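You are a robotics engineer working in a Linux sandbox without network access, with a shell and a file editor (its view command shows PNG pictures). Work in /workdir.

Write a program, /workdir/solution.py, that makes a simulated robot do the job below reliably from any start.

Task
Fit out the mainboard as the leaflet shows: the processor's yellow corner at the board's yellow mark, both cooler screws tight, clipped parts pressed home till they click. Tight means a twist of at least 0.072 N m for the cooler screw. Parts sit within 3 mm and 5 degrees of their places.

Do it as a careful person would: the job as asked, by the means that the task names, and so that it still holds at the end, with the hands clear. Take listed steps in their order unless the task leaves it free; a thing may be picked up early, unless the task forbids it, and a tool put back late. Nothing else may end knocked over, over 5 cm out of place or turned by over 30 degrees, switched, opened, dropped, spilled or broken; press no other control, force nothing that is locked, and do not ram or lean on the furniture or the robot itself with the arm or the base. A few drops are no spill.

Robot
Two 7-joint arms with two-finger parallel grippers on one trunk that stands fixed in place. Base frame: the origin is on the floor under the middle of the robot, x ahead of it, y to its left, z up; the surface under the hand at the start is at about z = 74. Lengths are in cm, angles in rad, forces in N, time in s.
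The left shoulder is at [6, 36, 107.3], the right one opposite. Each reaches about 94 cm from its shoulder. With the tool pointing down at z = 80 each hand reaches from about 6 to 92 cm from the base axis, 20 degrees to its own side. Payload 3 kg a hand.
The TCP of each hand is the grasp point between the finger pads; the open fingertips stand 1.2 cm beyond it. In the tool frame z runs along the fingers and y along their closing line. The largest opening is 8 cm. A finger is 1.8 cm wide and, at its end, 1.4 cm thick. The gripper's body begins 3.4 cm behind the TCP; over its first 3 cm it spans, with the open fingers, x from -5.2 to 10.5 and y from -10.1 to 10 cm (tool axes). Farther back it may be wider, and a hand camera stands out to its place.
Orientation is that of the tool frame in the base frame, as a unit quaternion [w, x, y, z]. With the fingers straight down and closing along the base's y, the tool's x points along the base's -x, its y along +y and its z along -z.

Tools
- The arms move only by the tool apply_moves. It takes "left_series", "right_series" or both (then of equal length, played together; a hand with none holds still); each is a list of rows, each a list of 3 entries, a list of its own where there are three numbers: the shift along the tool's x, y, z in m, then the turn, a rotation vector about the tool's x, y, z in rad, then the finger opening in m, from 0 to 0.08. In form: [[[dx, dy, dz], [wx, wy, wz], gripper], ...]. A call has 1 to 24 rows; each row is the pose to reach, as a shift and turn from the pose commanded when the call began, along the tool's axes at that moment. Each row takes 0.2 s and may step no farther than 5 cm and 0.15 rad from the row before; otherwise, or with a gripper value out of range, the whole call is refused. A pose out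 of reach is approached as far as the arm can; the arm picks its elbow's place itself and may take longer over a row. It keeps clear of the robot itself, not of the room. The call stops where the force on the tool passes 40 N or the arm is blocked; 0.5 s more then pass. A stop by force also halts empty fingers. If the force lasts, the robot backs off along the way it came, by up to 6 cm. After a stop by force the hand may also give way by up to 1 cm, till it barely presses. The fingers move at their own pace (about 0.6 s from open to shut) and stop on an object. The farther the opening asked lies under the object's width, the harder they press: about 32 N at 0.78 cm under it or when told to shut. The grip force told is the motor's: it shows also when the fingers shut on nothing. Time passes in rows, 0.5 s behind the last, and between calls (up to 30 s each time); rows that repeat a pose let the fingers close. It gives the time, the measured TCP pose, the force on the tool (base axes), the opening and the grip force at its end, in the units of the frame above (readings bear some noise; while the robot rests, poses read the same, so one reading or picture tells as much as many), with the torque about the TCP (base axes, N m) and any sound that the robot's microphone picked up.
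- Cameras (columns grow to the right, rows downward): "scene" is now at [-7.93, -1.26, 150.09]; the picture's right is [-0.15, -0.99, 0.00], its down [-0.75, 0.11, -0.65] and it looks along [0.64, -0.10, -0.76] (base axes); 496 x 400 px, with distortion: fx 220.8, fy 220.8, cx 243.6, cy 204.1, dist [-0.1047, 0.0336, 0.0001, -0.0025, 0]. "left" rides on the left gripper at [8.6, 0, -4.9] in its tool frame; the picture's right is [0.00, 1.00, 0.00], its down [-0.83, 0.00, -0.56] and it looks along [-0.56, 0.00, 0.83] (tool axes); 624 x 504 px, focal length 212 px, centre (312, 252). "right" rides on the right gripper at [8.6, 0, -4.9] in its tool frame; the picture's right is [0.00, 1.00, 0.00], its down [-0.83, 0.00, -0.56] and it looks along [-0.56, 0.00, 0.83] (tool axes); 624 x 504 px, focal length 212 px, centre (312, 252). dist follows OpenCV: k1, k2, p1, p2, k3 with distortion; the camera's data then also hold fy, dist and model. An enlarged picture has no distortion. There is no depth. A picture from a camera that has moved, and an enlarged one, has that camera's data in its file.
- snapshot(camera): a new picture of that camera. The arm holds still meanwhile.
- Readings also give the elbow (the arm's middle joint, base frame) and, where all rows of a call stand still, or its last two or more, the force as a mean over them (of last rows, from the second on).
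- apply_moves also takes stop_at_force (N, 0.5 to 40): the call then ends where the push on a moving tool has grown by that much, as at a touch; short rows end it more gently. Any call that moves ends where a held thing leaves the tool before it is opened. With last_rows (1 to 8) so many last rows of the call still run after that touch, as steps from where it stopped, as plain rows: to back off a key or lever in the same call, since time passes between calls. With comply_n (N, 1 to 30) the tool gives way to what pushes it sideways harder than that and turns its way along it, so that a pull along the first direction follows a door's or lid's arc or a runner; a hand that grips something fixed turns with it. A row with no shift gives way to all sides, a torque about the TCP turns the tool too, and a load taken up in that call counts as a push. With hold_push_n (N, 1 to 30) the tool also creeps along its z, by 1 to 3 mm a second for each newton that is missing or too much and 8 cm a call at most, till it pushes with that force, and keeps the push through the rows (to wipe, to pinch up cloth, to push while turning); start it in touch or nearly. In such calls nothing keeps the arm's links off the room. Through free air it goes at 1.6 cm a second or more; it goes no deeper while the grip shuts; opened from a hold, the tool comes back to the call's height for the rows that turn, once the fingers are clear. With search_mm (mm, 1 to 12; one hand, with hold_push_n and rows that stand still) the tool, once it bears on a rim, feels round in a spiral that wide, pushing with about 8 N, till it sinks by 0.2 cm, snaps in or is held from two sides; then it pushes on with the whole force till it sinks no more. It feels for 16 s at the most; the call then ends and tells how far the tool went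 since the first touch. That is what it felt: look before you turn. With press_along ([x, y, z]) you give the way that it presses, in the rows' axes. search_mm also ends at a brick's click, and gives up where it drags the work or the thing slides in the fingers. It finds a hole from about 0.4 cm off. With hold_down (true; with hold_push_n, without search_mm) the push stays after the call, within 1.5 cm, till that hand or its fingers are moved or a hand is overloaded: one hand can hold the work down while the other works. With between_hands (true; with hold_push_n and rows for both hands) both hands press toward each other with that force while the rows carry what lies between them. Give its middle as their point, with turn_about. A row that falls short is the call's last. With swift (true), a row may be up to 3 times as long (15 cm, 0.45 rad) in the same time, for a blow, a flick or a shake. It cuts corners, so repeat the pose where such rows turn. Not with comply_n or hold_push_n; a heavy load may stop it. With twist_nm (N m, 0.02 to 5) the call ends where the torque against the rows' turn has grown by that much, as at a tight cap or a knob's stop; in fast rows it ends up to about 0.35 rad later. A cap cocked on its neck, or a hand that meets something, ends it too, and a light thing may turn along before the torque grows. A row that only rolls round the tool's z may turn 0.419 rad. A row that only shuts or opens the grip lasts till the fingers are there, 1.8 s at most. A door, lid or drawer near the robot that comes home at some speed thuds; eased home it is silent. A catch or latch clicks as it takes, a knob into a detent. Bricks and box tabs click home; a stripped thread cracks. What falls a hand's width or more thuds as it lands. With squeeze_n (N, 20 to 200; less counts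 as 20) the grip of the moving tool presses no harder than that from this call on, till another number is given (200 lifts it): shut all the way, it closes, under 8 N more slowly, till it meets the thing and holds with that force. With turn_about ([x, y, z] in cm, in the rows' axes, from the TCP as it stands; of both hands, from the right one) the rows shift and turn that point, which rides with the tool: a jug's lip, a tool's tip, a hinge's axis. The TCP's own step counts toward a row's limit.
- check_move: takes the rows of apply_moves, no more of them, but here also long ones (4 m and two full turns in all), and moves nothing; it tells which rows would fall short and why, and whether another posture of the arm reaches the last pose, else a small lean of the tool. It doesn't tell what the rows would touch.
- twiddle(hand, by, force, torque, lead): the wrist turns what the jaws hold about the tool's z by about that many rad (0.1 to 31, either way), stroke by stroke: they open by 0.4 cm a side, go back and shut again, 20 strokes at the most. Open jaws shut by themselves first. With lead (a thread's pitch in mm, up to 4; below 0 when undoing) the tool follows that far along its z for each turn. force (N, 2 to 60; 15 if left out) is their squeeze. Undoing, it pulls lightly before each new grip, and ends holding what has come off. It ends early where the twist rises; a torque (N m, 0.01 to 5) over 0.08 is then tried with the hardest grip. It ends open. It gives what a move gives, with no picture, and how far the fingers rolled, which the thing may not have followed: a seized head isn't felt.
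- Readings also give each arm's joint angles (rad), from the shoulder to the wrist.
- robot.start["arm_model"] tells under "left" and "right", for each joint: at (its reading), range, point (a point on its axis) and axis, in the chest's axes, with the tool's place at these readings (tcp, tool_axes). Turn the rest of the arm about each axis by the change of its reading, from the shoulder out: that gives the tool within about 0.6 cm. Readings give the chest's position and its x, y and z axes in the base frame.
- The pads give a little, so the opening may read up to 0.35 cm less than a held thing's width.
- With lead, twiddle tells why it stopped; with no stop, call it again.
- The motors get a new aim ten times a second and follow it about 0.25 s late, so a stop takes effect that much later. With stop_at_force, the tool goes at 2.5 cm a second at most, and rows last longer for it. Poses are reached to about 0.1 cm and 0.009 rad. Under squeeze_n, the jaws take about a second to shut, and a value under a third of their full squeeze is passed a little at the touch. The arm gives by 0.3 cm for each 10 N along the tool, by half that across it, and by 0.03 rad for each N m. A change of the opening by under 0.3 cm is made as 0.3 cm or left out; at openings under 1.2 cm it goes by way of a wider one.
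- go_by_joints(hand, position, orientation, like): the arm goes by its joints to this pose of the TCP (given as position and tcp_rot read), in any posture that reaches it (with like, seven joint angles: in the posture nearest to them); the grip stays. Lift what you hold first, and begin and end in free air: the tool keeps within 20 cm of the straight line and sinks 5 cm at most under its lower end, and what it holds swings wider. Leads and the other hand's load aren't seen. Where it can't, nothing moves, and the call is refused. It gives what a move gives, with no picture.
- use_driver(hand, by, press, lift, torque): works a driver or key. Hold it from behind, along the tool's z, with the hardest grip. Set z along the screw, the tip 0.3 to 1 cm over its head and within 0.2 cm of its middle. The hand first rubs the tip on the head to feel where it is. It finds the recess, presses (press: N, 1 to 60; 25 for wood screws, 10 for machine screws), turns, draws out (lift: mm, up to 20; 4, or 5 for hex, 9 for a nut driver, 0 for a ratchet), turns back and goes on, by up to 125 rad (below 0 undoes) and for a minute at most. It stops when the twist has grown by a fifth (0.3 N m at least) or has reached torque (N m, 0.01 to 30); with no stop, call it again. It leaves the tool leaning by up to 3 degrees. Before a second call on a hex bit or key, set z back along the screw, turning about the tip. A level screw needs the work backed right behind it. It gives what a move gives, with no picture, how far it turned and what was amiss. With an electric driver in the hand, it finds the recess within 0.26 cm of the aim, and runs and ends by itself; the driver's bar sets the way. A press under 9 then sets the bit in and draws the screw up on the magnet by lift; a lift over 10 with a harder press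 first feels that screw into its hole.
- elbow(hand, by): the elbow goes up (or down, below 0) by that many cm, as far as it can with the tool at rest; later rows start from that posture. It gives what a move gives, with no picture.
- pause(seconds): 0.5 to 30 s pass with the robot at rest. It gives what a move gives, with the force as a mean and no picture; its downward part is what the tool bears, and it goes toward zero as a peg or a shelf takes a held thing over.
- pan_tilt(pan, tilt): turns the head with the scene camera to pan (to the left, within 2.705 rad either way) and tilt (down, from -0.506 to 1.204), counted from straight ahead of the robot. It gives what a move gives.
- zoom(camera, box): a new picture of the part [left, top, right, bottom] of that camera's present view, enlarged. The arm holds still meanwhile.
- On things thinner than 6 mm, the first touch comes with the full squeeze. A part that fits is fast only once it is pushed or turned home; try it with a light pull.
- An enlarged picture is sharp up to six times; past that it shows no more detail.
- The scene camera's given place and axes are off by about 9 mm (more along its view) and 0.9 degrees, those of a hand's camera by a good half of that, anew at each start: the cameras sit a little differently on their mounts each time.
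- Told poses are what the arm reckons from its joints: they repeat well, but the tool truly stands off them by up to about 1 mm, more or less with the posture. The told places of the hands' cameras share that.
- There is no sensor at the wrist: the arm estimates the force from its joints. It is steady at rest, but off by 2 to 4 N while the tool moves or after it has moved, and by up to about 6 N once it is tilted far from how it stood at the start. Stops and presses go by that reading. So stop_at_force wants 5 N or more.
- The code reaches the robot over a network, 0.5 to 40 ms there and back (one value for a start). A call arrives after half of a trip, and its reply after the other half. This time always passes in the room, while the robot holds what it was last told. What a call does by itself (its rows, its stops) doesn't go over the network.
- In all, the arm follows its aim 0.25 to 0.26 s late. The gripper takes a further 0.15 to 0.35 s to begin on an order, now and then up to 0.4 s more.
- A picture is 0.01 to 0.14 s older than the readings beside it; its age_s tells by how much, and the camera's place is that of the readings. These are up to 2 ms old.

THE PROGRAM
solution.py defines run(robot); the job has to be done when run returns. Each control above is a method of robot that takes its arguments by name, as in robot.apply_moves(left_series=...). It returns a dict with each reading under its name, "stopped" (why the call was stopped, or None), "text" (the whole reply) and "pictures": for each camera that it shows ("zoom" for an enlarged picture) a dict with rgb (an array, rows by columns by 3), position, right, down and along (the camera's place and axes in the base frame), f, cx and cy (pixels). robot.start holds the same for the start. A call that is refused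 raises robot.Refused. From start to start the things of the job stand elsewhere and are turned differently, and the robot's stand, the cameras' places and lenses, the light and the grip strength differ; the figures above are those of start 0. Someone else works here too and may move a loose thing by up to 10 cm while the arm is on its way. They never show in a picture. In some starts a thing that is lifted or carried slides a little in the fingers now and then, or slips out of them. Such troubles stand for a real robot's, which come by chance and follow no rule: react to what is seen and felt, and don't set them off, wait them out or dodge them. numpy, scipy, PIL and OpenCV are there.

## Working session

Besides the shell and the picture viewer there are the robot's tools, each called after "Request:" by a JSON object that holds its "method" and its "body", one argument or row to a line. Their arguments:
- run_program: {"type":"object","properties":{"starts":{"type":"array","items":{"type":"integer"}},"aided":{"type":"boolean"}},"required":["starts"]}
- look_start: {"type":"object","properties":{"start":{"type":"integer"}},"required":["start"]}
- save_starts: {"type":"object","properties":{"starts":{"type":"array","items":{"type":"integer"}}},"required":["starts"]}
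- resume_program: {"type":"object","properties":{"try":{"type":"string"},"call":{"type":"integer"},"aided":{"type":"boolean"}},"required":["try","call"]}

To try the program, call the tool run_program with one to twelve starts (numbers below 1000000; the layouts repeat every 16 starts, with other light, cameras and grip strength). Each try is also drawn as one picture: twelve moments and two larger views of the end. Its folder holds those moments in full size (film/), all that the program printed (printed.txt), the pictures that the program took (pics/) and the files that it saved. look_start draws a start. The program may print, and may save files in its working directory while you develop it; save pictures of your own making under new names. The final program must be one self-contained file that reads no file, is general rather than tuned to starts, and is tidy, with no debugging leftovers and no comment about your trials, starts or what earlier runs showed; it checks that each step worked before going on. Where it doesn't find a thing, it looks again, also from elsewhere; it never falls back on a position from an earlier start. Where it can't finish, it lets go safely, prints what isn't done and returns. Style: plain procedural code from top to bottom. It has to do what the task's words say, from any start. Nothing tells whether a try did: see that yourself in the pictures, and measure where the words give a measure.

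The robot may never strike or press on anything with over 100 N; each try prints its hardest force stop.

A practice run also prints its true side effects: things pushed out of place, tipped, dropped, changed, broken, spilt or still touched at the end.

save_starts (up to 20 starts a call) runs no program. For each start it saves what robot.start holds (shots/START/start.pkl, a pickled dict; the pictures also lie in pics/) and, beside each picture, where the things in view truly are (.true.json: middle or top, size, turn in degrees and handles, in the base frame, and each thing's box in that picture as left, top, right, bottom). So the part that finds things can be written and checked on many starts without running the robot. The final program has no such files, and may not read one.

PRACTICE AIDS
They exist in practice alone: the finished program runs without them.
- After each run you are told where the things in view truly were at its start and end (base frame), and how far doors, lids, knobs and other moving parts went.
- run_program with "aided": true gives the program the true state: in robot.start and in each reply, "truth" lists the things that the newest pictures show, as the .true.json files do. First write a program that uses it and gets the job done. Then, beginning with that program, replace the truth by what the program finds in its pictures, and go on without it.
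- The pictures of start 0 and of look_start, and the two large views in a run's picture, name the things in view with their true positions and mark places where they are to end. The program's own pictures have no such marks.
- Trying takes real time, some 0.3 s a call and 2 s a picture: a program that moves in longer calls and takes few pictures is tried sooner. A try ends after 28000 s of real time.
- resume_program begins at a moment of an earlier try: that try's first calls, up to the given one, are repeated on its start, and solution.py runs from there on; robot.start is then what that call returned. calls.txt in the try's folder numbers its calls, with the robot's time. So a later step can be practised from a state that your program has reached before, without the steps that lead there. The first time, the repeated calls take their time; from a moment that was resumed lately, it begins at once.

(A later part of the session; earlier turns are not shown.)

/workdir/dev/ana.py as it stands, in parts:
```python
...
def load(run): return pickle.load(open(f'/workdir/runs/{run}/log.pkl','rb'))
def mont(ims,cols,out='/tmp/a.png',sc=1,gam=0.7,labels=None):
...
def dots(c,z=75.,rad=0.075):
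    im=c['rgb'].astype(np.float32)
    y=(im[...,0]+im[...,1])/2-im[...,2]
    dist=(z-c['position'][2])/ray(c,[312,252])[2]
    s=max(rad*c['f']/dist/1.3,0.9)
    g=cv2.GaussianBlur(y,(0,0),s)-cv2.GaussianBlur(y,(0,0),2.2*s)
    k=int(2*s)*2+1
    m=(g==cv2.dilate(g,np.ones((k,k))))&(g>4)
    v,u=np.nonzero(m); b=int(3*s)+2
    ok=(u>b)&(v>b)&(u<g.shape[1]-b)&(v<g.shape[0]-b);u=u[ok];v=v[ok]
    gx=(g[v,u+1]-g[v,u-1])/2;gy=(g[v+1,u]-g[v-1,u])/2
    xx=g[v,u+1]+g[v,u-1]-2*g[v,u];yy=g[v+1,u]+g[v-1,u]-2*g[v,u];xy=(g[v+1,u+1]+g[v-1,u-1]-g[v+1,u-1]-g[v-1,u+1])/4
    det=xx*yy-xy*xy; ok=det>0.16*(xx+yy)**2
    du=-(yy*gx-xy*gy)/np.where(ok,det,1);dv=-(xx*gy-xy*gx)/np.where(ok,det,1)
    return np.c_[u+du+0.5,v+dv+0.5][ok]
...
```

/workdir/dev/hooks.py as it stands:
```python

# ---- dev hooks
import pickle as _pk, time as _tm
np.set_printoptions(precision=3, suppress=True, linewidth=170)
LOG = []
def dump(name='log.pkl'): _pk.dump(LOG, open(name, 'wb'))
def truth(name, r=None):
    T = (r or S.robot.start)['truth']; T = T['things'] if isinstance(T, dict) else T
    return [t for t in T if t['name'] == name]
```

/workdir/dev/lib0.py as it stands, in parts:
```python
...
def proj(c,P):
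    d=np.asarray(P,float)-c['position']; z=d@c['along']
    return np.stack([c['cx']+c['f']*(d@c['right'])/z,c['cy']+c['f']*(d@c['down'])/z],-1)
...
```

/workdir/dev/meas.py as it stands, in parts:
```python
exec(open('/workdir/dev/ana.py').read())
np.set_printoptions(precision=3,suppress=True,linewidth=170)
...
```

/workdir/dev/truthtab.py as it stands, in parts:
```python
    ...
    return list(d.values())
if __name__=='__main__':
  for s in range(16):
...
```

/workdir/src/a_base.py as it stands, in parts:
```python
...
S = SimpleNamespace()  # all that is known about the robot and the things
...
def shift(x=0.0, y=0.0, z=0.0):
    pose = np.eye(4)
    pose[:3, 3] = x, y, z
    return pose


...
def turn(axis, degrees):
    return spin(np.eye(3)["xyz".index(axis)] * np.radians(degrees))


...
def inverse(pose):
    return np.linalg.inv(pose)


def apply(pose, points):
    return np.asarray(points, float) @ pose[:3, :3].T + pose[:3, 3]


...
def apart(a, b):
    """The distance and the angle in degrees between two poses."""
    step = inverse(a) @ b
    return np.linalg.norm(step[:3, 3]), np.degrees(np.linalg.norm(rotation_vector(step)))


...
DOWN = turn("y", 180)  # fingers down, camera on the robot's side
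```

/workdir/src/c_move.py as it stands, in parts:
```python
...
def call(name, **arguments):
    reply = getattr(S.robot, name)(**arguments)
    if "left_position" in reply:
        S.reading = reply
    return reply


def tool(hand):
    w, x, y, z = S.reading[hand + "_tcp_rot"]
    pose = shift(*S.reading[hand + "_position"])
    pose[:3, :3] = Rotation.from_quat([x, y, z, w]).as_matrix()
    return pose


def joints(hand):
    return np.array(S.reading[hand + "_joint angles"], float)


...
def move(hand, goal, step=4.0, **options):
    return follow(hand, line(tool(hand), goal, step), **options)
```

Request:
{"method": "run_program", "body": {
  "starts": [120,121,122,123,124,125,126,127],
  "aided": true
}}

```text
start 120: the program ran to its end; ended at 17 s after 18 calls; force stops 0; side effects: none; picture: runs/011_start120/film.png
truly, at the start (base frame, cm): bare mainboard middle [65.6, -0.7, 76.1], turned 0.0 degrees; processor middle [49.5, 20.0, 75.7], turned -114.0 degrees; socket frame middle [62.9, 38.3, 74.4], turned -15.0 degrees; processor cooler middle [68.8, 21.3, 75.8], turned -177.0 degrees; tall regulator heat sink middle [55.0, 35.4, 75.1], turned 25.0 degrees; low regulator heat sink middle [83.5, 25.7, 74.7], turned 54.0 degrees; chipset heat sink middle [47.6, 38.5, 74.6], turned -99.0 degrees; drive heat sink middle [43.0, 29.9, 74.5], turned 93.0 degrees; cooler screw middle [57.6, 24.0, 74.4], turned 167.0 degrees; cooler screw middle [50.8, 11.8, 74.4], turned 71.0 degrees; cooler fan middle [74.0, 35.6, 74.7], turned 27.0 degrees; memory stick middle [46.2, -28.7, 76.3], turned 177.0 degrees; memory stick middle [50.6, -29.0, 76.3], turned 177.0 degrees; video card middle [72.4, -17.6, 75.4], turned 150.0 degrees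; network card middle [56.5, -29.9, 77.6], turned -93.0 degrees; card holder middle [56.6, -30.3, 75.4], turned -93.0 degrees
truly, at the end (base frame, cm): bare mainboard middle [65.6, -0.7, 76.1], turned 0.0 degrees; processor middle [49.5, 20.0, 75.7], turned -114.0 degrees; socket frame middle [62.9, 38.3, 74.4], turned -15.0 degrees; processor cooler middle [68.8, 21.3, 75.8], turned -177.0 degrees; tall regulator heat sink middle [55.0, 35.4, 75.1], turned 25.0 degrees; low regulator heat sink middle [83.5, 25.7, 74.7], turned 54.0 degrees; chipset heat sink middle [47.6, 38.5, 74.6], turned -99.0 degrees; drive heat sink middle [43.0, 29.9, 74.5], turned 93.0 degrees; cooler screw middle [57.6, 24.0, 74.4], turned 167.0 degrees; cooler screw middle [50.8, 11.8, 74.4], turned 71.0 degrees; cooler fan middle [74.0, 35.6, 74.7], turned 27.0 degrees; memory stick middle [46.2, -28.7, 76.3], turned 177.0 degrees; memory stick middle [50.6, -29.0, 76.3], turned 177.0 degrees; video card middle [72.4, -17.6, 75.4], turned 150.0 degrees; network card middle [56.5, -29.9, 77.6], turned -93.0 degrees; electric cross screwdriver middle [75.0, -51.6, 89.9], turned -96.0 degrees
[-0.001, 0.0, 1.0, 0.001] [ 0.561  0.003 -0.828] [ 31.94   2.02 112.89]

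start 121: the program ran to its end; ended at 19 s after 18 calls; force stops 0; side effects: none; picture: runs/011_start121/film.png
truly, at the start (base frame, cm): bare mainboard middle [73.0, -0.8, 76.1], turned -90.0 degrees; processor middle [61.5, 27.1, 75.7], turned -78.0 degrees; socket frame middle [55.8, -11.0, 74.4], turned -61.0 degrees; processor cooler middle [81.9, 39.5, 75.8], turned -87.0 degrees; tall regulator heat sink middle [57.2, 16.8, 75.1], turned -136.0 degrees; low regulator heat sink middle [78.2, 51.8, 74.7], turned 176.0 degrees; chipset heat sink middle [64.9, 42.5, 74.6], turned 45.0 degrees; drive heat sink middle [56.6, 8.6, 74.5], turned 132.0 degrees; cooler fan middle [93.0, 36.7, 74.7], turned -149.0 degrees; memory stick middle [63.3, -25.9, 76.3], turned 166.0 degrees; memory stick middle [67.6, -27.0, 76.3], turned 166.0 degrees; video card middle [75.6, -38.8, 75.7], turned 152.0 degrees; network card middle [73.2, -29.0, 77.6], turned -104.0 degrees; processor rest middle [61.5, 27.1, 74.7], turned -78.0 degrees; card holder middle [73.2, -29.4, 75.4], turned -104.0 degrees; screw block middle [70.3, 19.5, 74.7], turned 0.0 degrees
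truly, at the end (base frame, cm): bare mainboard middle [73.0, -0.8, 76.1], turned -90.0 degrees; processor middle [61.5, 27.1, 75.7], turned -78.0 degrees; socket frame middle [55.8, -11.0, 74.4], turned -61.0 degrees; processor cooler middle [81.9, 39.5, 75.8], turned -87.0 degrees; tall regulator heat sink middle [57.2, 16.8, 75.1], turned -136.0 degrees; low regulator heat sink middle [78.2, 51.8, 74.7], turned 176.0 degrees; chipset heat sink middle [64.9, 42.5, 74.6], turned 45.0 degrees; drive heat sink middle [56.6, 8.6, 74.5], turned 132.0 degrees; cooler fan middle [93.0, 36.7, 74.7], turned -149.0 degrees; memory stick middle [63.3, -25.9, 76.3], turned 166.0 degrees; memory stick middle [67.6, -27.0, 76.3], turned 166.0 degrees; video card middle [75.6, -38.8, 75.7], turned 152.0 degrees; network card middle [73.2, -29.0, 77.6], turned -104.0 degrees; electric cross screwdriver middle [92.7, -44.6, 89.9], turned -89.0 degrees; cross screwdriver middle [92.6, -36.2, 84.1], turned -89.0 degrees; way bar (green end pushed in: it drives in; red: o middle [92.2, -44.6, 84.8], slid to 0.5 (shut -0.5, open 0.5)
truly, parts that move: way bar (green end pushed in: it drives in; red: o slides from -5 (shut) to 5 (open) mm: 5 at the start, 5 to 5 on the way, 5 at the end
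[0.0, 0.0, 1.0, -0.002] [ 0.562 -0.002 -0.827] [ 31.97   2.   112.88]

start 122: the program ran to its end; ended at 16 s after 18 calls; force stops 0; side effects: none; picture: runs/011_start122/film.png
truly, at the start (base frame, cm): bare mainboard middle [52.6, -13.8, 76.1], turned 6.0 degrees; processor middle [41.2, 6.2, 75.7], turned -101.0 degrees; socket frame middle [42.5, 20.2, 74.4], turned -64.0 degrees; processor cooler middle [67.3, 18.9, 75.8], turned 0.0 degrees; tall regulator heat sink middle [56.9, 37.3, 75.1], turned -135.0 degrees; low regulator heat sink middle [31.4, 5.2, 74.7], turned 120.0 degrees; chipset heat sink middle [69.9, 30.1, 74.6], turned -73.0 degrees; drive heat sink middle [65.2, 4.6, 74.5], turned -104.0 degrees; cooler screw middle [52.4, 11.2, 74.4], turned 122.0 degrees; cooler screw middle [70.4, -0.4, 74.4], turned 39.0 degrees; cooler fan middle [53.0, 27.0, 74.7], turned -135.0 degrees; memory stick middle [34.6, -42.4, 76.3], turned -177.0 degrees; memory stick middle [39.0, -42.2, 76.3], turned -177.0 degrees; video card middle [50.8, -48.0, 77.4], turned -179.0 degrees; network card middle [45.0, -42.2, 77.6], turned -87.0 degrees; cross screwdriver middle [73.6, -50.0, 84.1], turned -101.0 degrees
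truly, at the end (base frame, cm): bare mainboard middle [52.6, -13.8, 76.1], turned 6.0 degrees; processor middle [41.2, 6.2, 75.7], turned -101.0 degrees; socket frame middle [42.5, 20.2, 74.4], turned -64.0 degrees; processor cooler middle [67.3, 18.9, 75.8], turned 0.0 degrees; tall regulator heat sink middle [56.9, 37.3, 75.1], turned -135.0 degrees; low regulator heat sink middle [31.4, 5.2, 74.7], turned 120.0 degrees; chipset heat sink middle [69.9, 30.1, 74.6], turned -73.0 degrees; drive heat sink middle [65.2, 4.6, 74.5], turned -104.0 degrees; cooler screw middle [52.4, 11.2, 74.4], turned 122.0 degrees; cooler screw middle [70.4, -0.4, 74.4], turned 39.0 degrees; cooler fan middle [53.0, 27.0, 74.7], turned -135.0 degrees; memory stick middle [34.6, -42.4, 76.3], turned -177.0 degrees; memory stick middle [39.0, -42.2, 76.3], turned -177.0 degrees; video card middle [50.8, -48.0, 77.4], turned -179.0 degrees; network card middle [45.0, -42.2, 77.6], turned -87.0 degrees; cross screwdriver middle [73.6, -50.0, 84.1], turned -101.0 degrees
[-0.001, 0.001, 1.0, -0.001] [ 0.562 -0.002 -0.827] [ 31.91   2.   112.94]

start 123: the program ran to its end; ended at 18 s after 18 calls; force stops 0; side effects: none; picture: runs/011_start123/film.png
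truly, at the start (base frame, cm): bare mainboard middle [67.1, -3.1, 76.1], turned -175.0 degrees; processor middle [57.5, 15.6, 75.7], turned -57.0 degrees; socket frame middle [78.8, 27.7, 74.4], turned -153.0 degrees; processor cooler middle [90.8, 27.3, 75.8], turned -155.0 degrees; tall regulator heat sink middle [54.3, 25.6, 75.1], turned 36.0 degrees; low regulator heat sink middle [85.7, 35.8, 74.7], turned 162.0 degrees; chipset heat sink middle [55.8, 39.1, 74.6], turned -66.0 degrees; drive heat sink middle [69.9, 39.9, 74.5], turned 55.0 degrees; cooler screw middle [78.7, 15.4, 74.4], turned -128.0 degrees; cooler fan middle [83.9, 44.3, 74.7], turned 100.0 degrees; memory stick middle [61.5, -30.6, 76.3], turned 177.0 degrees; memory stick middle [65.9, -30.8, 76.3], turned 177.0 degrees; video card middle [72.4, -18.9, 75.1], turned 1.0 degrees; network card middle [71.8, -31.7, 77.6], turned -93.0 degrees; card holder middle [71.8, -32.2, 75.4], turned -93.0 degrees; cross screwdriver middle [90.9, -35.3, 84.1], turned -94.0 degrees
truly, at the end (base frame, cm): bare mainboard middle [67.1, -3.1, 76.1], turned -175.0 degrees; processor middle [57.5, 15.6, 75.7], turned -57.0 degrees; socket frame middle [78.8, 27.7, 74.4], turned -153.0 degrees; processor cooler middle [90.8, 27.3, 75.8], turned -155.0 degrees; tall regulator heat sink middle [54.3, 25.6, 75.1], turned 36.0 degrees; low regulator heat sink middle [85.7, 35.8, 74.7], turned 162.0 degrees; chipset heat sink middle [55.8, 39.1, 74.6], turned -66.0 degrees; drive heat sink middle [69.9, 39.9, 74.5], turned 55.0 degrees; cooler screw middle [64.6, 21.4, 74.4], turned 4.0 degrees; cooler screw middle [78.7, 15.4, 74.4], turned -128.0 degrees; cooler fan middle [83.9, 44.3, 74.7], turned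 100.0 degrees; memory stick middle [61.5, -30.6, 76.3], turned 177.0 degrees; memory stick middle [65.9, -30.8, 76.3], turned 177.0 degrees; video card middle [72.4, -18.9, 75.1], turned 1.0 degrees; network card middle [71.8, -31.7, 77.6], turned -93.0 degrees; electric cross screwdriver middle [90.2, -43.7, 89.9], turned -94.0 degrees
[0.002, -0.003, 1.0, 0.003] [ 0.565  0.006 -0.825] [ 32.07   1.86 112.91]

start 124: the program ran to its end; ended at 17 s after 18 calls; force stops 0; side effects: none; picture: runs/011_start124/film.png
truly, at the start (base frame, cm): bare mainboard middle [60.3, -15.0, 76.1], turned -94.0 degrees; processor middle [48.8, 9.1, 75.7], turned -61.0 degrees; socket frame middle [50.8, 20.7, 74.4], turned -131.0 degrees; processor cooler middle [69.2, 19.2, 75.8], turned 119.0 degrees; tall regulator heat sink middle [84.2, 12.6, 75.1], turned -67.0 degrees; low regulator heat sink middle [56.9, 30.6, 74.7], turned -69.0 degrees; chipset heat sink middle [48.1, 37.2, 74.6], turned -32.0 degrees; drive heat sink middle [43.6, -10.6, 74.5], turned 54.0 degrees; cooler screw middle [48.4, 0.4, 74.4], turned -54.0 degrees; cooler fan middle [78.4, 32.4, 74.7], turned 108.0 degrees; memory stick middle [46.8, -39.0, 76.3], turned 180.0 degrees; memory stick middle [51.2, -39.0, 76.3], turned 180.0 degrees; video card middle [71.1, -34.3, 75.5], turned 72.0 degrees; network card middle [57.2, -39.5, 77.6], turned -90.0 degrees; card holder middle [57.2, -40.0, 75.4], turned -90.0 degrees; processor rest middle [48.8, 9.1, 74.7], turned -61.0 degrees
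truly, at the end (base frame, cm): bare mainboard middle [60.3, -15.0, 76.1], turned -94.0 degrees; processor middle [48.8, 9.1, 75.7], turned -61.0 degrees; socket frame middle [50.8, 20.7, 74.4], turned -131.0 degrees; processor cooler middle [69.2, 19.2, 75.8], turned 119.0 degrees; tall regulator heat sink middle [84.2, 12.6, 75.1], turned -67.0 degrees; low regulator heat sink middle [56.9, 30.6, 74.7], turned -69.0 degrees; chipset heat sink middle [48.1, 37.2, 74.6], turned -32.0 degrees; drive heat sink middle [43.6, -10.6, 74.5], turned 54.0 degrees; cooler screw middle [78.9, -6.9, 74.4], turned 146.0 degrees; cooler screw middle [48.4, 0.4, 74.4], turned -54.0 degrees; cooler fan middle [78.4, 32.4, 74.7], turned 108.0 degrees; memory stick middle [46.8, -39.0, 76.3], turned 180.0 degrees; memory stick middle [51.2, -39.0, 76.3], turned 180.0 degrees; video card middle [71.1, -34.3, 75.5], turned 72.0 degrees; network card middle [57.2, -39.5, 77.6], turned -90.0 degrees; cross screwdriver middle [85.8, -45.9, 84.1], turned -85.0 degrees
[0.002, 0.0, 1.0, 0.001] [ 0.564  0.002 -0.826] [ 32.     2.13 112.93]

start 125: the program ran to its end; ended at 17 s after 18 calls; force stops 0; side effects: none; picture: runs/011_start125/film.png
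truly, at the start (base frame, cm): bare mainboard middle [64.4, -10.0, 76.1], turned 5.0 degrees; processor middle [55.6, 9.1, 75.7], turned -89.0 degrees; socket frame middle [67.9, 39.5, 74.4], turned -68.0 degrees; processor cooler middle [79.5, 15.5, 75.8], turned 21.0 degrees; tall regulator heat sink middle [60.2, 24.2, 75.1], turned -8.0 degrees; low regulator heat sink middle [78.7, 33.4, 74.7], turned 159.0 degrees; chipset heat sink middle [52.9, 21.0, 74.6], turned -47.0 degrees; drive heat sink middle [67.0, 18.3, 74.5], turned -93.0 degrees; cooler screw middle [58.2, 16.1, 74.4], turned 84.0 degrees; cooler screw middle [61.5, 17.7, 74.4], turned 105.0 degrees; cooler fan middle [54.6, 37.3, 74.7], turned 28.0 degrees; memory stick middle [50.1, -35.6, 76.3], turned -178.0 degrees; memory stick middle [54.5, -35.4, 76.3], turned -178.0 degrees; video card middle [74.6, -32.3, 75.5], turned 51.0 degrees; network card middle [60.5, -35.7, 77.6], turned -88.0 degrees; processor rest middle [55.6, 9.1, 74.7], turned -89.0 degrees
truly, at the end (base frame, cm): bare mainboard middle [64.4, -10.0, 76.1], turned 5.0 degrees; processor middle [55.6, 9.1, 75.7], turned -89.0 degrees; socket frame middle [67.9, 39.5, 74.4], turned -68.0 degrees; processor cooler middle [79.5, 15.5, 75.8], turned 21.0 degrees; tall regulator heat sink middle [60.2, 24.2, 75.1], turned -8.0 degrees; low regulator heat sink middle [78.7, 33.4, 74.7], turned 159.0 degrees; chipset heat sink middle [52.9, 21.0, 74.6], turned -47.0 degrees; drive heat sink middle [67.0, 18.3, 74.5], turned -93.0 degrees; cooler screw middle [58.2, 16.1, 74.4], turned 84.0 degrees; cooler screw middle [61.5, 17.7, 74.4], turned 105.0 degrees; cooler fan middle [54.6, 37.3, 74.7], turned 28.0 degrees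; memory stick middle [50.1, -35.6, 76.3], turned -178.0 degrees; memory stick middle [54.5, -35.4, 76.3], turned -178.0 degrees; video card middle [74.6, -32.3, 75.5], turned 51.0 degrees; network card middle [60.5, -35.7, 77.6], turned -88.0 degrees; electric cross screwdriver middle [88.0, -50.3, 89.9], turned -91.0 degrees
[0.002, -0.001, 1.0, 0.001] [ 0.565  0.002 -0.825] [ 31.97   2.02 112.87]

start 126: the program ran to its end; ended at 17 s after 18 calls; force stops 0; side effects: none; picture: runs/011_start126/film.png
truly, at the start (base frame, cm): bare mainboard middle [64.3, -2.9, 76.1], turned -88.0 degrees; processor middle [54.0, 15.0, 75.7], turned -89.0 degrees; socket frame middle [48.8, 26.8, 74.4], turned 57.0 degrees; processor cooler middle [89.9, 25.7, 75.8], turned 73.0 degrees; tall regulator heat sink middle [49.1, 46.5, 75.1], turned 150.0 degrees; low regulator heat sink middle [84.7, 43.1, 74.7], turned 9.0 degrees; chipset heat sink middle [66.8, 22.8, 74.6], turned 177.0 degrees; drive heat sink middle [64.5, 41.4, 74.5], turned 114.0 degrees; cooler screw middle [56.6, 21.0, 74.4], turned -78.0 degrees; cooler screw middle [75.3, 18.0, 74.4], turned -37.0 degrees; cooler fan middle [74.6, 39.1, 74.7], turned 40.0 degrees; memory stick middle [53.1, -33.2, 76.3], turned -167.0 degrees; memory stick middle [57.3, -32.2, 76.3], turned -167.0 degrees; video card middle [70.7, -29.5, 78.0], turned -77.0 degrees; network card middle [63.3, -31.4, 77.6], turned -77.0 degrees; processor rest middle [54.0, 15.0, 74.7], turned -89.0 degrees
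truly, at the end (base frame, cm): bare mainboard middle [64.3, -2.9, 76.1], turned -88.0 degrees; processor middle [54.0, 15.0, 75.7], turned -89.0 degrees; socket frame middle [48.8, 26.8, 74.4], turned 57.0 degrees; processor cooler middle [89.9, 25.7, 75.8], turned 73.0 degrees; tall regulator heat sink middle [49.1, 46.5, 75.1], turned 150.0 degrees; low regulator heat sink middle [84.7, 43.1, 74.7], turned 9.0 degrees; chipset heat sink middle [66.8, 22.8, 74.6], turned 177.0 degrees; drive heat sink middle [64.5, 41.4, 74.5], turned 114.0 degrees; cooler screw middle [56.6, 21.0, 74.4], turned -78.0 degrees; cooler fan middle [74.6, 39.1, 74.7], turned 40.0 degrees; memory stick middle [53.1, -33.2, 76.3], turned -167.0 degrees; memory stick middle [57.3, -32.2, 76.3], turned -167.0 degrees; video card middle [70.7, -29.5, 78.0], turned -77.0 degrees; network card middle [63.3, -31.4, 77.6], turned -77.0 degrees; cross screwdriver middle [86.8, -40.1, 84.1], turned -68.0 degrees; electric cross screwdriver middle [89.8, -47.9, 89.9], turned -68.0 degrees
[-0.001, -0.003, 1.0, 0.003] [ 0.561  0.008 -0.828] [ 31.92   1.92 112.91]

start 127: the program ran to its end; ended at 16 s after 18 calls; force stops 0; side effects: none; picture: runs/011_start127/film.png
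truly, at the start (base frame, cm): bare mainboard middle [56.7, -15.0, 76.1], turned 85.0 degrees; processor middle [54.2, 3.8, 75.7], turned -90.0 degrees; socket frame middle [86.3, 20.8, 74.4], turned -78.0 degrees; processor cooler middle [78.8, 5.3, 75.8], turned 65.0 degrees; tall regulator heat sink middle [59.6, 29.3, 75.1], turned -49.0 degrees; low regulator heat sink middle [54.0, 19.5, 74.7], turned -112.0 degrees; chipset heat sink middle [69.1, 36.2, 74.6], turned -23.0 degrees; drive heat sink middle [60.6, 12.9, 74.5], turned 68.0 degrees; cooler screw middle [70.7, 13.9, 74.4], turned -138.0 degrees; cooler screw middle [71.5, -2.9, 74.4], turned 176.0 degrees; cooler fan middle [77.4, 22.4, 74.7], turned 174.0 degrees; memory stick middle [57.3, -42.8, 76.3], turned -179.0 degrees; memory stick middle [61.7, -42.7, 76.3], turned -179.0 degrees; video card middle [78.8, -19.9, 75.1], turned 109.0 degrees; network card middle [67.7, -43.1, 77.6], turned -89.0 degrees; processor rest middle [54.2, 3.8, 74.7], turned -90.0 degrees
truly, at the end (base frame, cm): bare mainboard middle [56.7, -15.0, 76.1], turned 85.0 degrees; processor middle [54.2, 3.8, 75.7], turned -90.0 degrees; socket frame middle [86.3, 20.8, 74.4], turned -78.0 degrees; processor cooler middle [78.8, 5.3, 75.8], turned 65.0 degrees; tall regulator heat sink middle [59.6, 29.3, 75.1], turned -49.0 degrees; low regulator heat sink middle [54.0, 19.5, 74.7], turned -112.0 degrees; chipset heat sink middle [69.1, 36.2, 74.6], turned -23.0 degrees; drive heat sink middle [60.6, 12.9, 74.5], turned 68.0 degrees; cooler screw middle [71.5, -2.9, 74.4], turned 176.0 degrees; cooler fan middle [77.4, 22.4, 74.7], turned 174.0 degrees; memory stick middle [57.3, -42.8, 76.3], turned -179.0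 degrees; memory stick middle [61.7, -42.7, 76.3], turned -179.0 degrees; video card middle [78.8, -19.9, 75.1], turned 109.0 degrees; network card middle [67.7, -43.1, 77.6], turned -89.0 degrees; cross screwdriver middle [90.9, -47.4, 84.1], turned -77.0 degrees; electric cross screwdriver middle [92.7, -55.6, 89.9], turned -77.0 degrees
[0.002, 0.0, 1.0, 0.001] [ 0.564 -0.    -0.826] [ 31.93   2.04 112.91]
```

```bash
cd /workdir; cat > dev/sv.py <<'E'
exec(open('/workdir/dev/ana.py').read())
import glob,sys
def mosaic(L,ppc=6,z=74.5):
    xs=np.arange(112,20,-1/ppc);ys=np.arange(68,-68,-1/ppc)
    Y,X=np.meshgrid(ys,xs);P=np.dstack([X,Y,np.full(X.shape,z)])
    out=np.zeros(X.shape+(3,),np.uint8);best=np.full(X.shape,1e9)
    for l in L:
        if l['tag']!='survey': continue
        c=l['cam'];uv=proj(c,P).astype(np.float32)-.5
        ok=(uv[...,0]>0)&(uv[...,0]<623)&(uv[...,1]>0)&(uv[...,1]<503)&((P-c['position'])@c['along']>1)
        d=np.hypot(X-c['position'][0]-3,Y-c['position'][1]);m=ok&(d<best)
        im=cv2.remap(c['rgb'],uv[...,0],uv[...,1],cv2.INTER_LINEAR);out[m]=im[m];best[m]=d[m]
    for x in range(30,111,10):
        cv2.putText(out,str(x),(0,int((112-x)*ppc)+4),0,.4,(0,255,255))
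        for y in range(-60,61,10): cv2.circle(out,(int((68-y)*ppc),int((112-x)*ppc)),1,(0,255,255),-1)
    for y in range(-60,61,10): cv2.putText(out,str(y),(int((68-y)*ppc)-8,out.shape[0]-3),0,.4,(0,255,255))
    return out
if __name__=='__main__':
    ss=[int(a) for a in sys.argv[1:]]
    mont([mosaic(load(glob.glob(f'/workdir/runs/01[01]_start{112+s}')[0].split('/')[-1])) for s in ss],2,labels=ss)
E
python3 dev/sv.py 0 1 2 3
```

```text
(no output)
```

View /tmp/a.png

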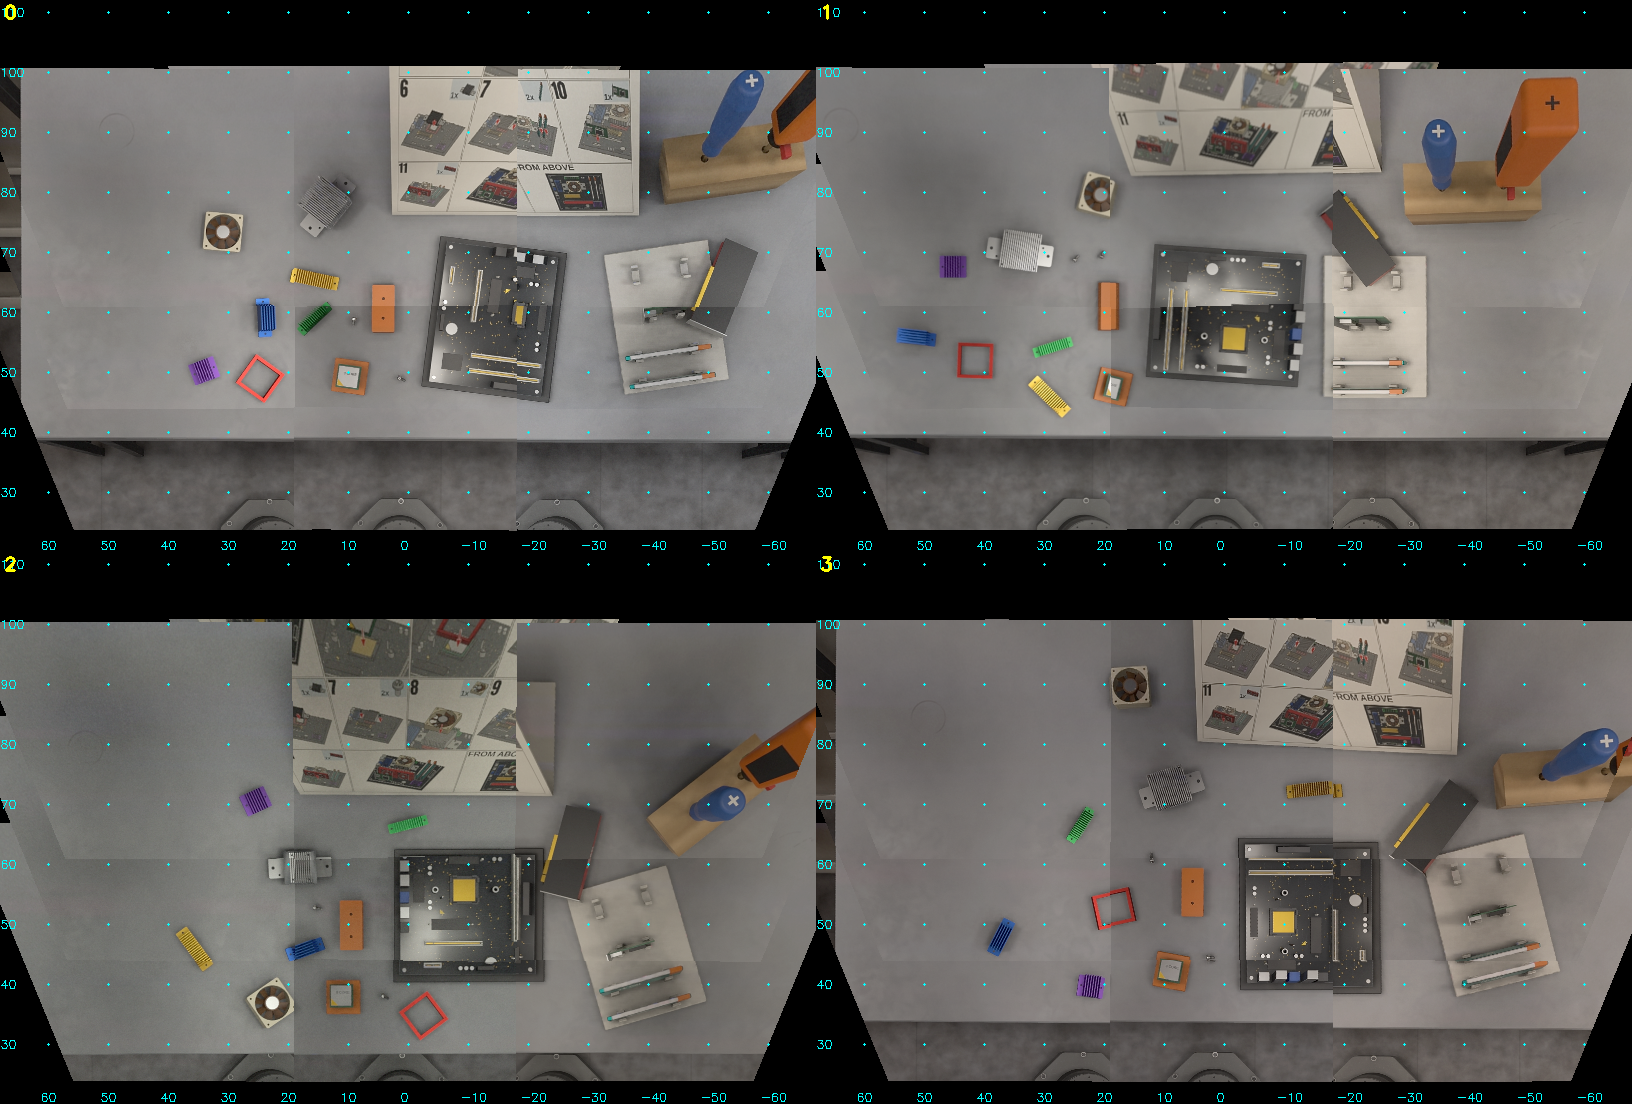

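```bash
cd /workdir; python3 dev/sv.py 4 5 6 7; cp /tmp/a.png /tmp/a1.png;python3 dev/sv.py 8 9 10 11; cp /tmp/a.png /tmp/a2.png;python3 dev/sv.py 12 13 14 15; cp /tmp/a.png /tmp/a3.png
```

```text
(no output)
```

View /tmp/a1.png

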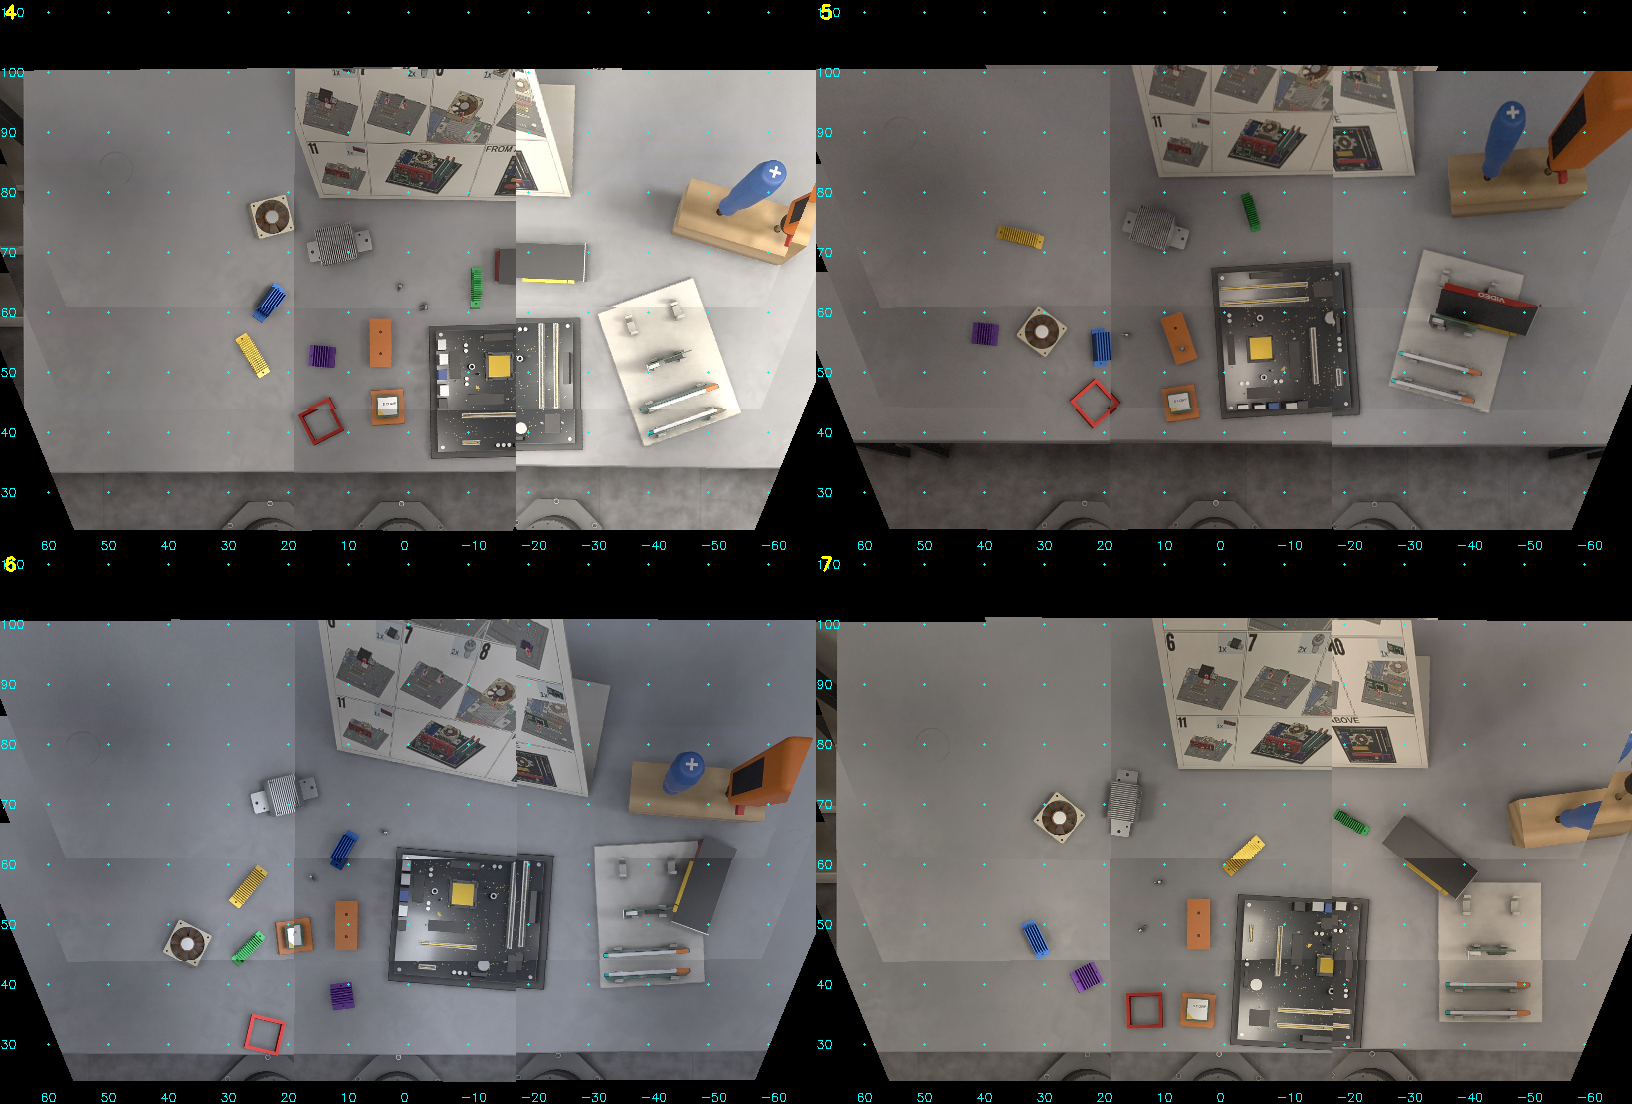

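View /tmp/a2.png

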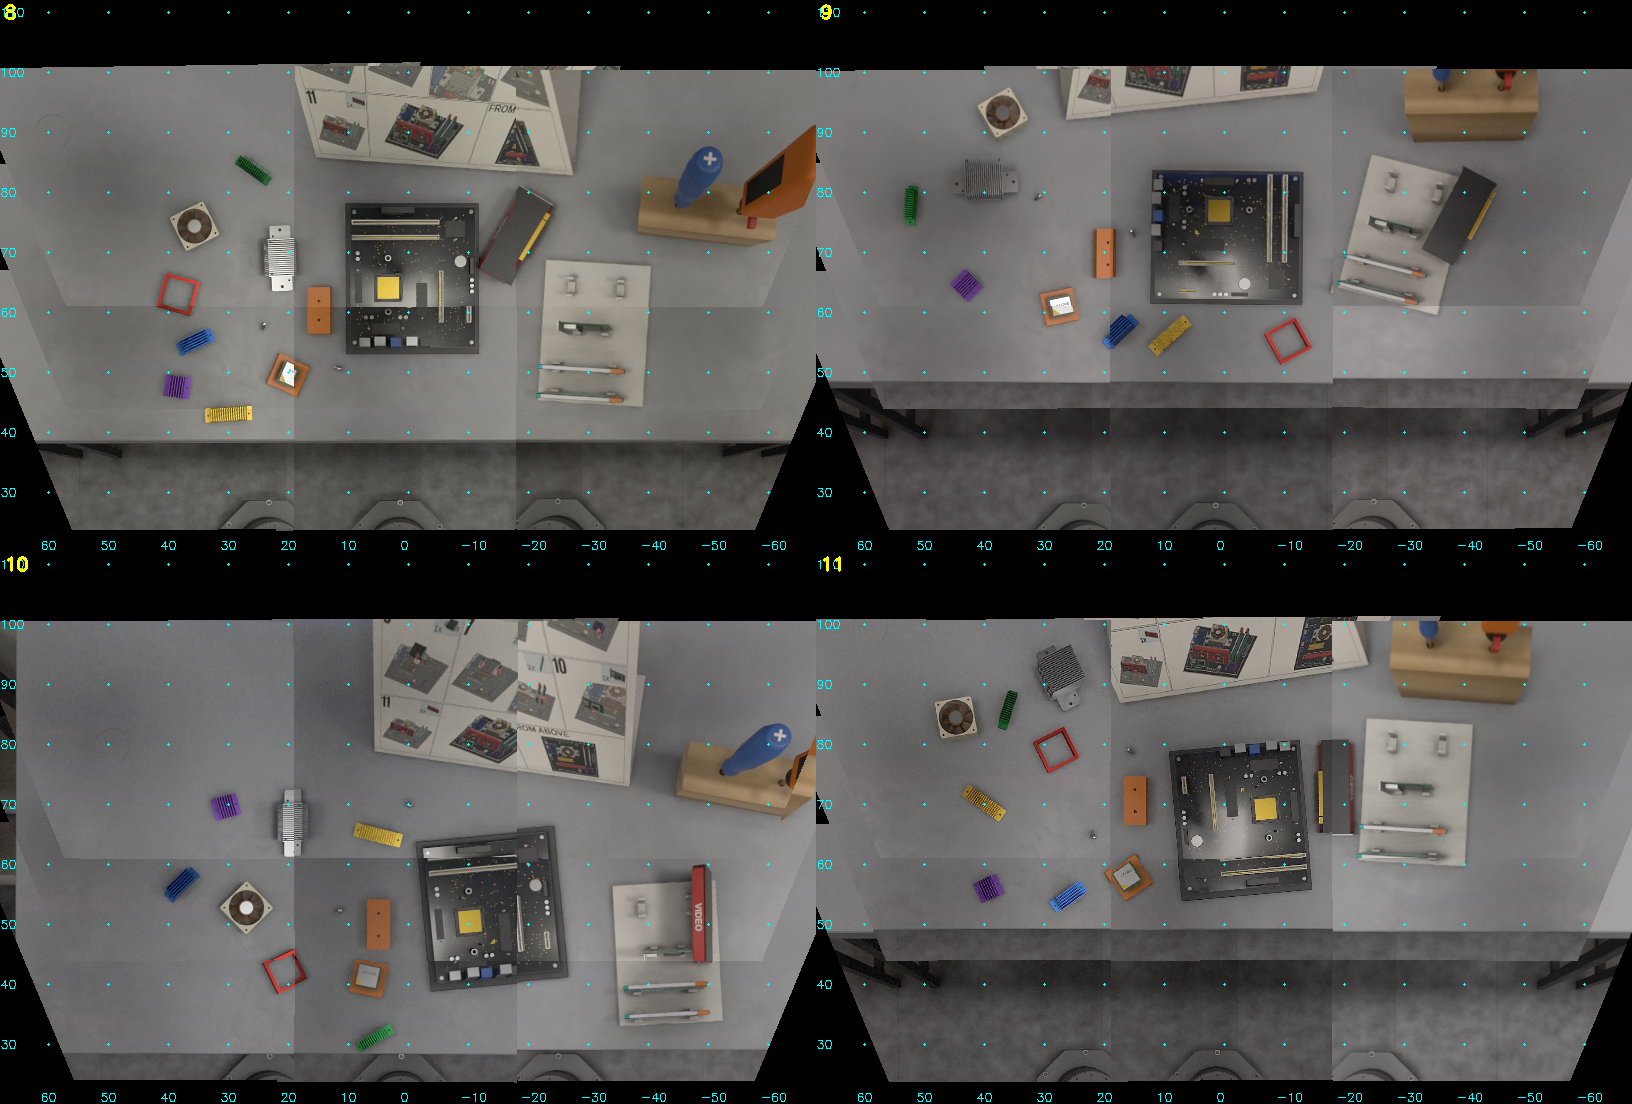

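View /tmp/a3.png

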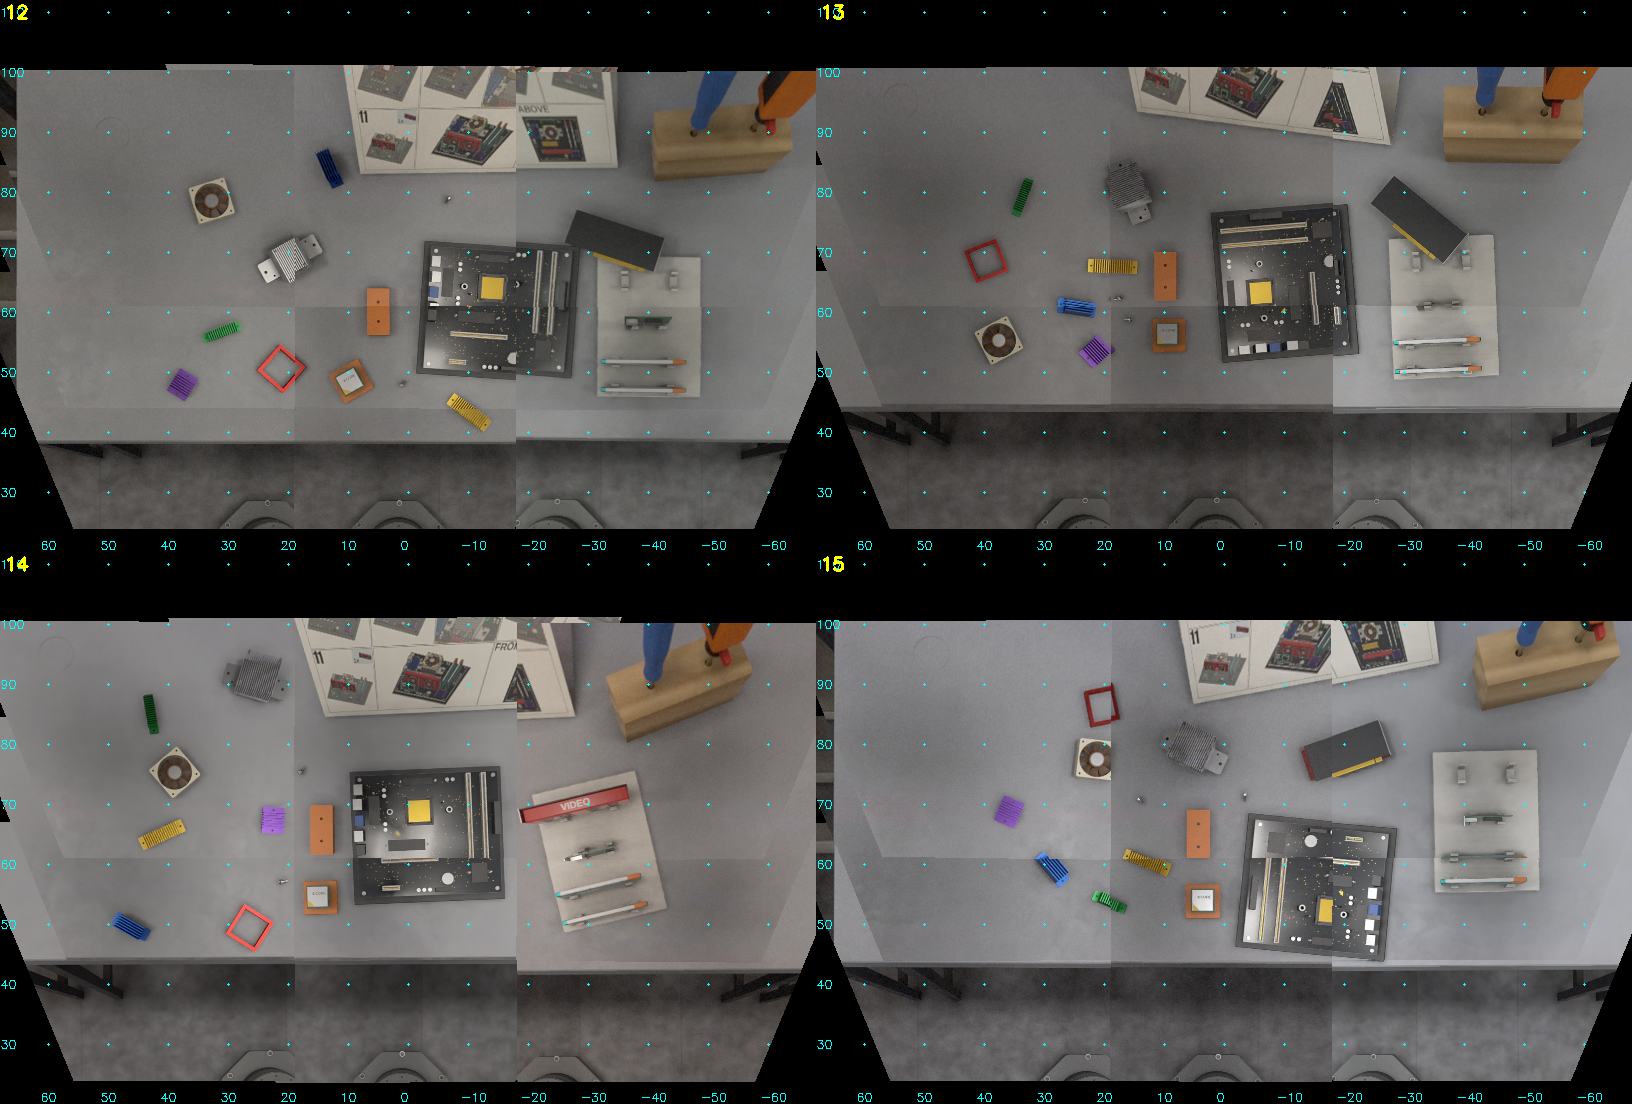

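```bash
cd /workdir
cat > dev/e3.py <<'E'
CAM=np.eye(4);CAM[:3,:3]=np.array([[0,1,0],[-0.8264,0,-0.563],[-0.563,0,0.8264]]).T;CAM[:3,3]=8.6,0,-4.9
def run(robot):
    S.robot=robot;S.reading=robot.start;S.opening=dict(left=8,right=8)
    def look(tag,h,T,yaw,back,up,half,tilt=0):
        R=turn('z',yaw)@turn('y',-tilt)@DOWN
        eye=np.array(T)+apply(turn('z',yaw),[-back,0,up])
        g=shift(*(eye-apply(R,CAM[:3,3])))@R
        r=move(h,g);print(tag,apart(tool(h),g),r['stopped'])
        d=apply(inverse(tool(h)@CAM),T);u,v=312+212.2*d[:2]/d[2];s=min(250,half*212/d[2]);sx=s*624/504
        u=np.clip(u,sx,624-sx);v=np.clip(v,s,504-s)
        r=call('zoom',camera=h,box=[int(a) for a in (u-sx,v-s,u+sx,v+s)])
        LOG.append(dict(tag=tag,hand=h,cam=r['pictures']['zoom'],tool=tool(h),q=joints(h),truth=r.get('truth')))
    move('left',shift(40,40,108)@DOWN)
    B=[55.7,-10.1,75.6]
    for yaw,tilt in ((0,0),(60,20),(120,0),(30,-25)): look('board','right',B,yaw,4,20,8,tilt)
    D=np.array([81.1,-51,88])
    move('right',shift(50,-45,105)@DOWN)
    look('driver','right',D,0,26,8,14,35)
    look('driver','right',D+[0,0,-4],0,22,2,6,40)
    move('right',shift(60,-45,112)@DOWN)
    look('driver','right',D,-50,22,22,14,10)
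    look('driver','right',D,0,12,27,12,0)
    look('driver','right',D,45,18,26,14,10)
    look('driver','right',D,80,20,24,14,10)
    move('right',shift(60,-45,112)@DOWN)
    look('leaf','right',[88,-14,87],30,32,20,26,15)
    look('leaf','right',[88,-14,87],70,36,20,26,15)
    move('right',shift(40,-40,108)@DOWN)
    for yaw,tilt in ((0,0),(-60,20),(-120,0),(-30,-25)): look('board','left',B,yaw,4,20,8,tilt)
    for yaw in (0,-60,-120,60):
        look('block','left',[55,7,75.4],yaw,6,11,3.5)
        look('screw','left',[56.3,16.2,74.4],yaw,6,11.5,1.5)
    dump()
E
cat src/a_base.py src/c_move.py dev/hooks.py dev/e3.py > solution.py
```

```text
(no output)
```

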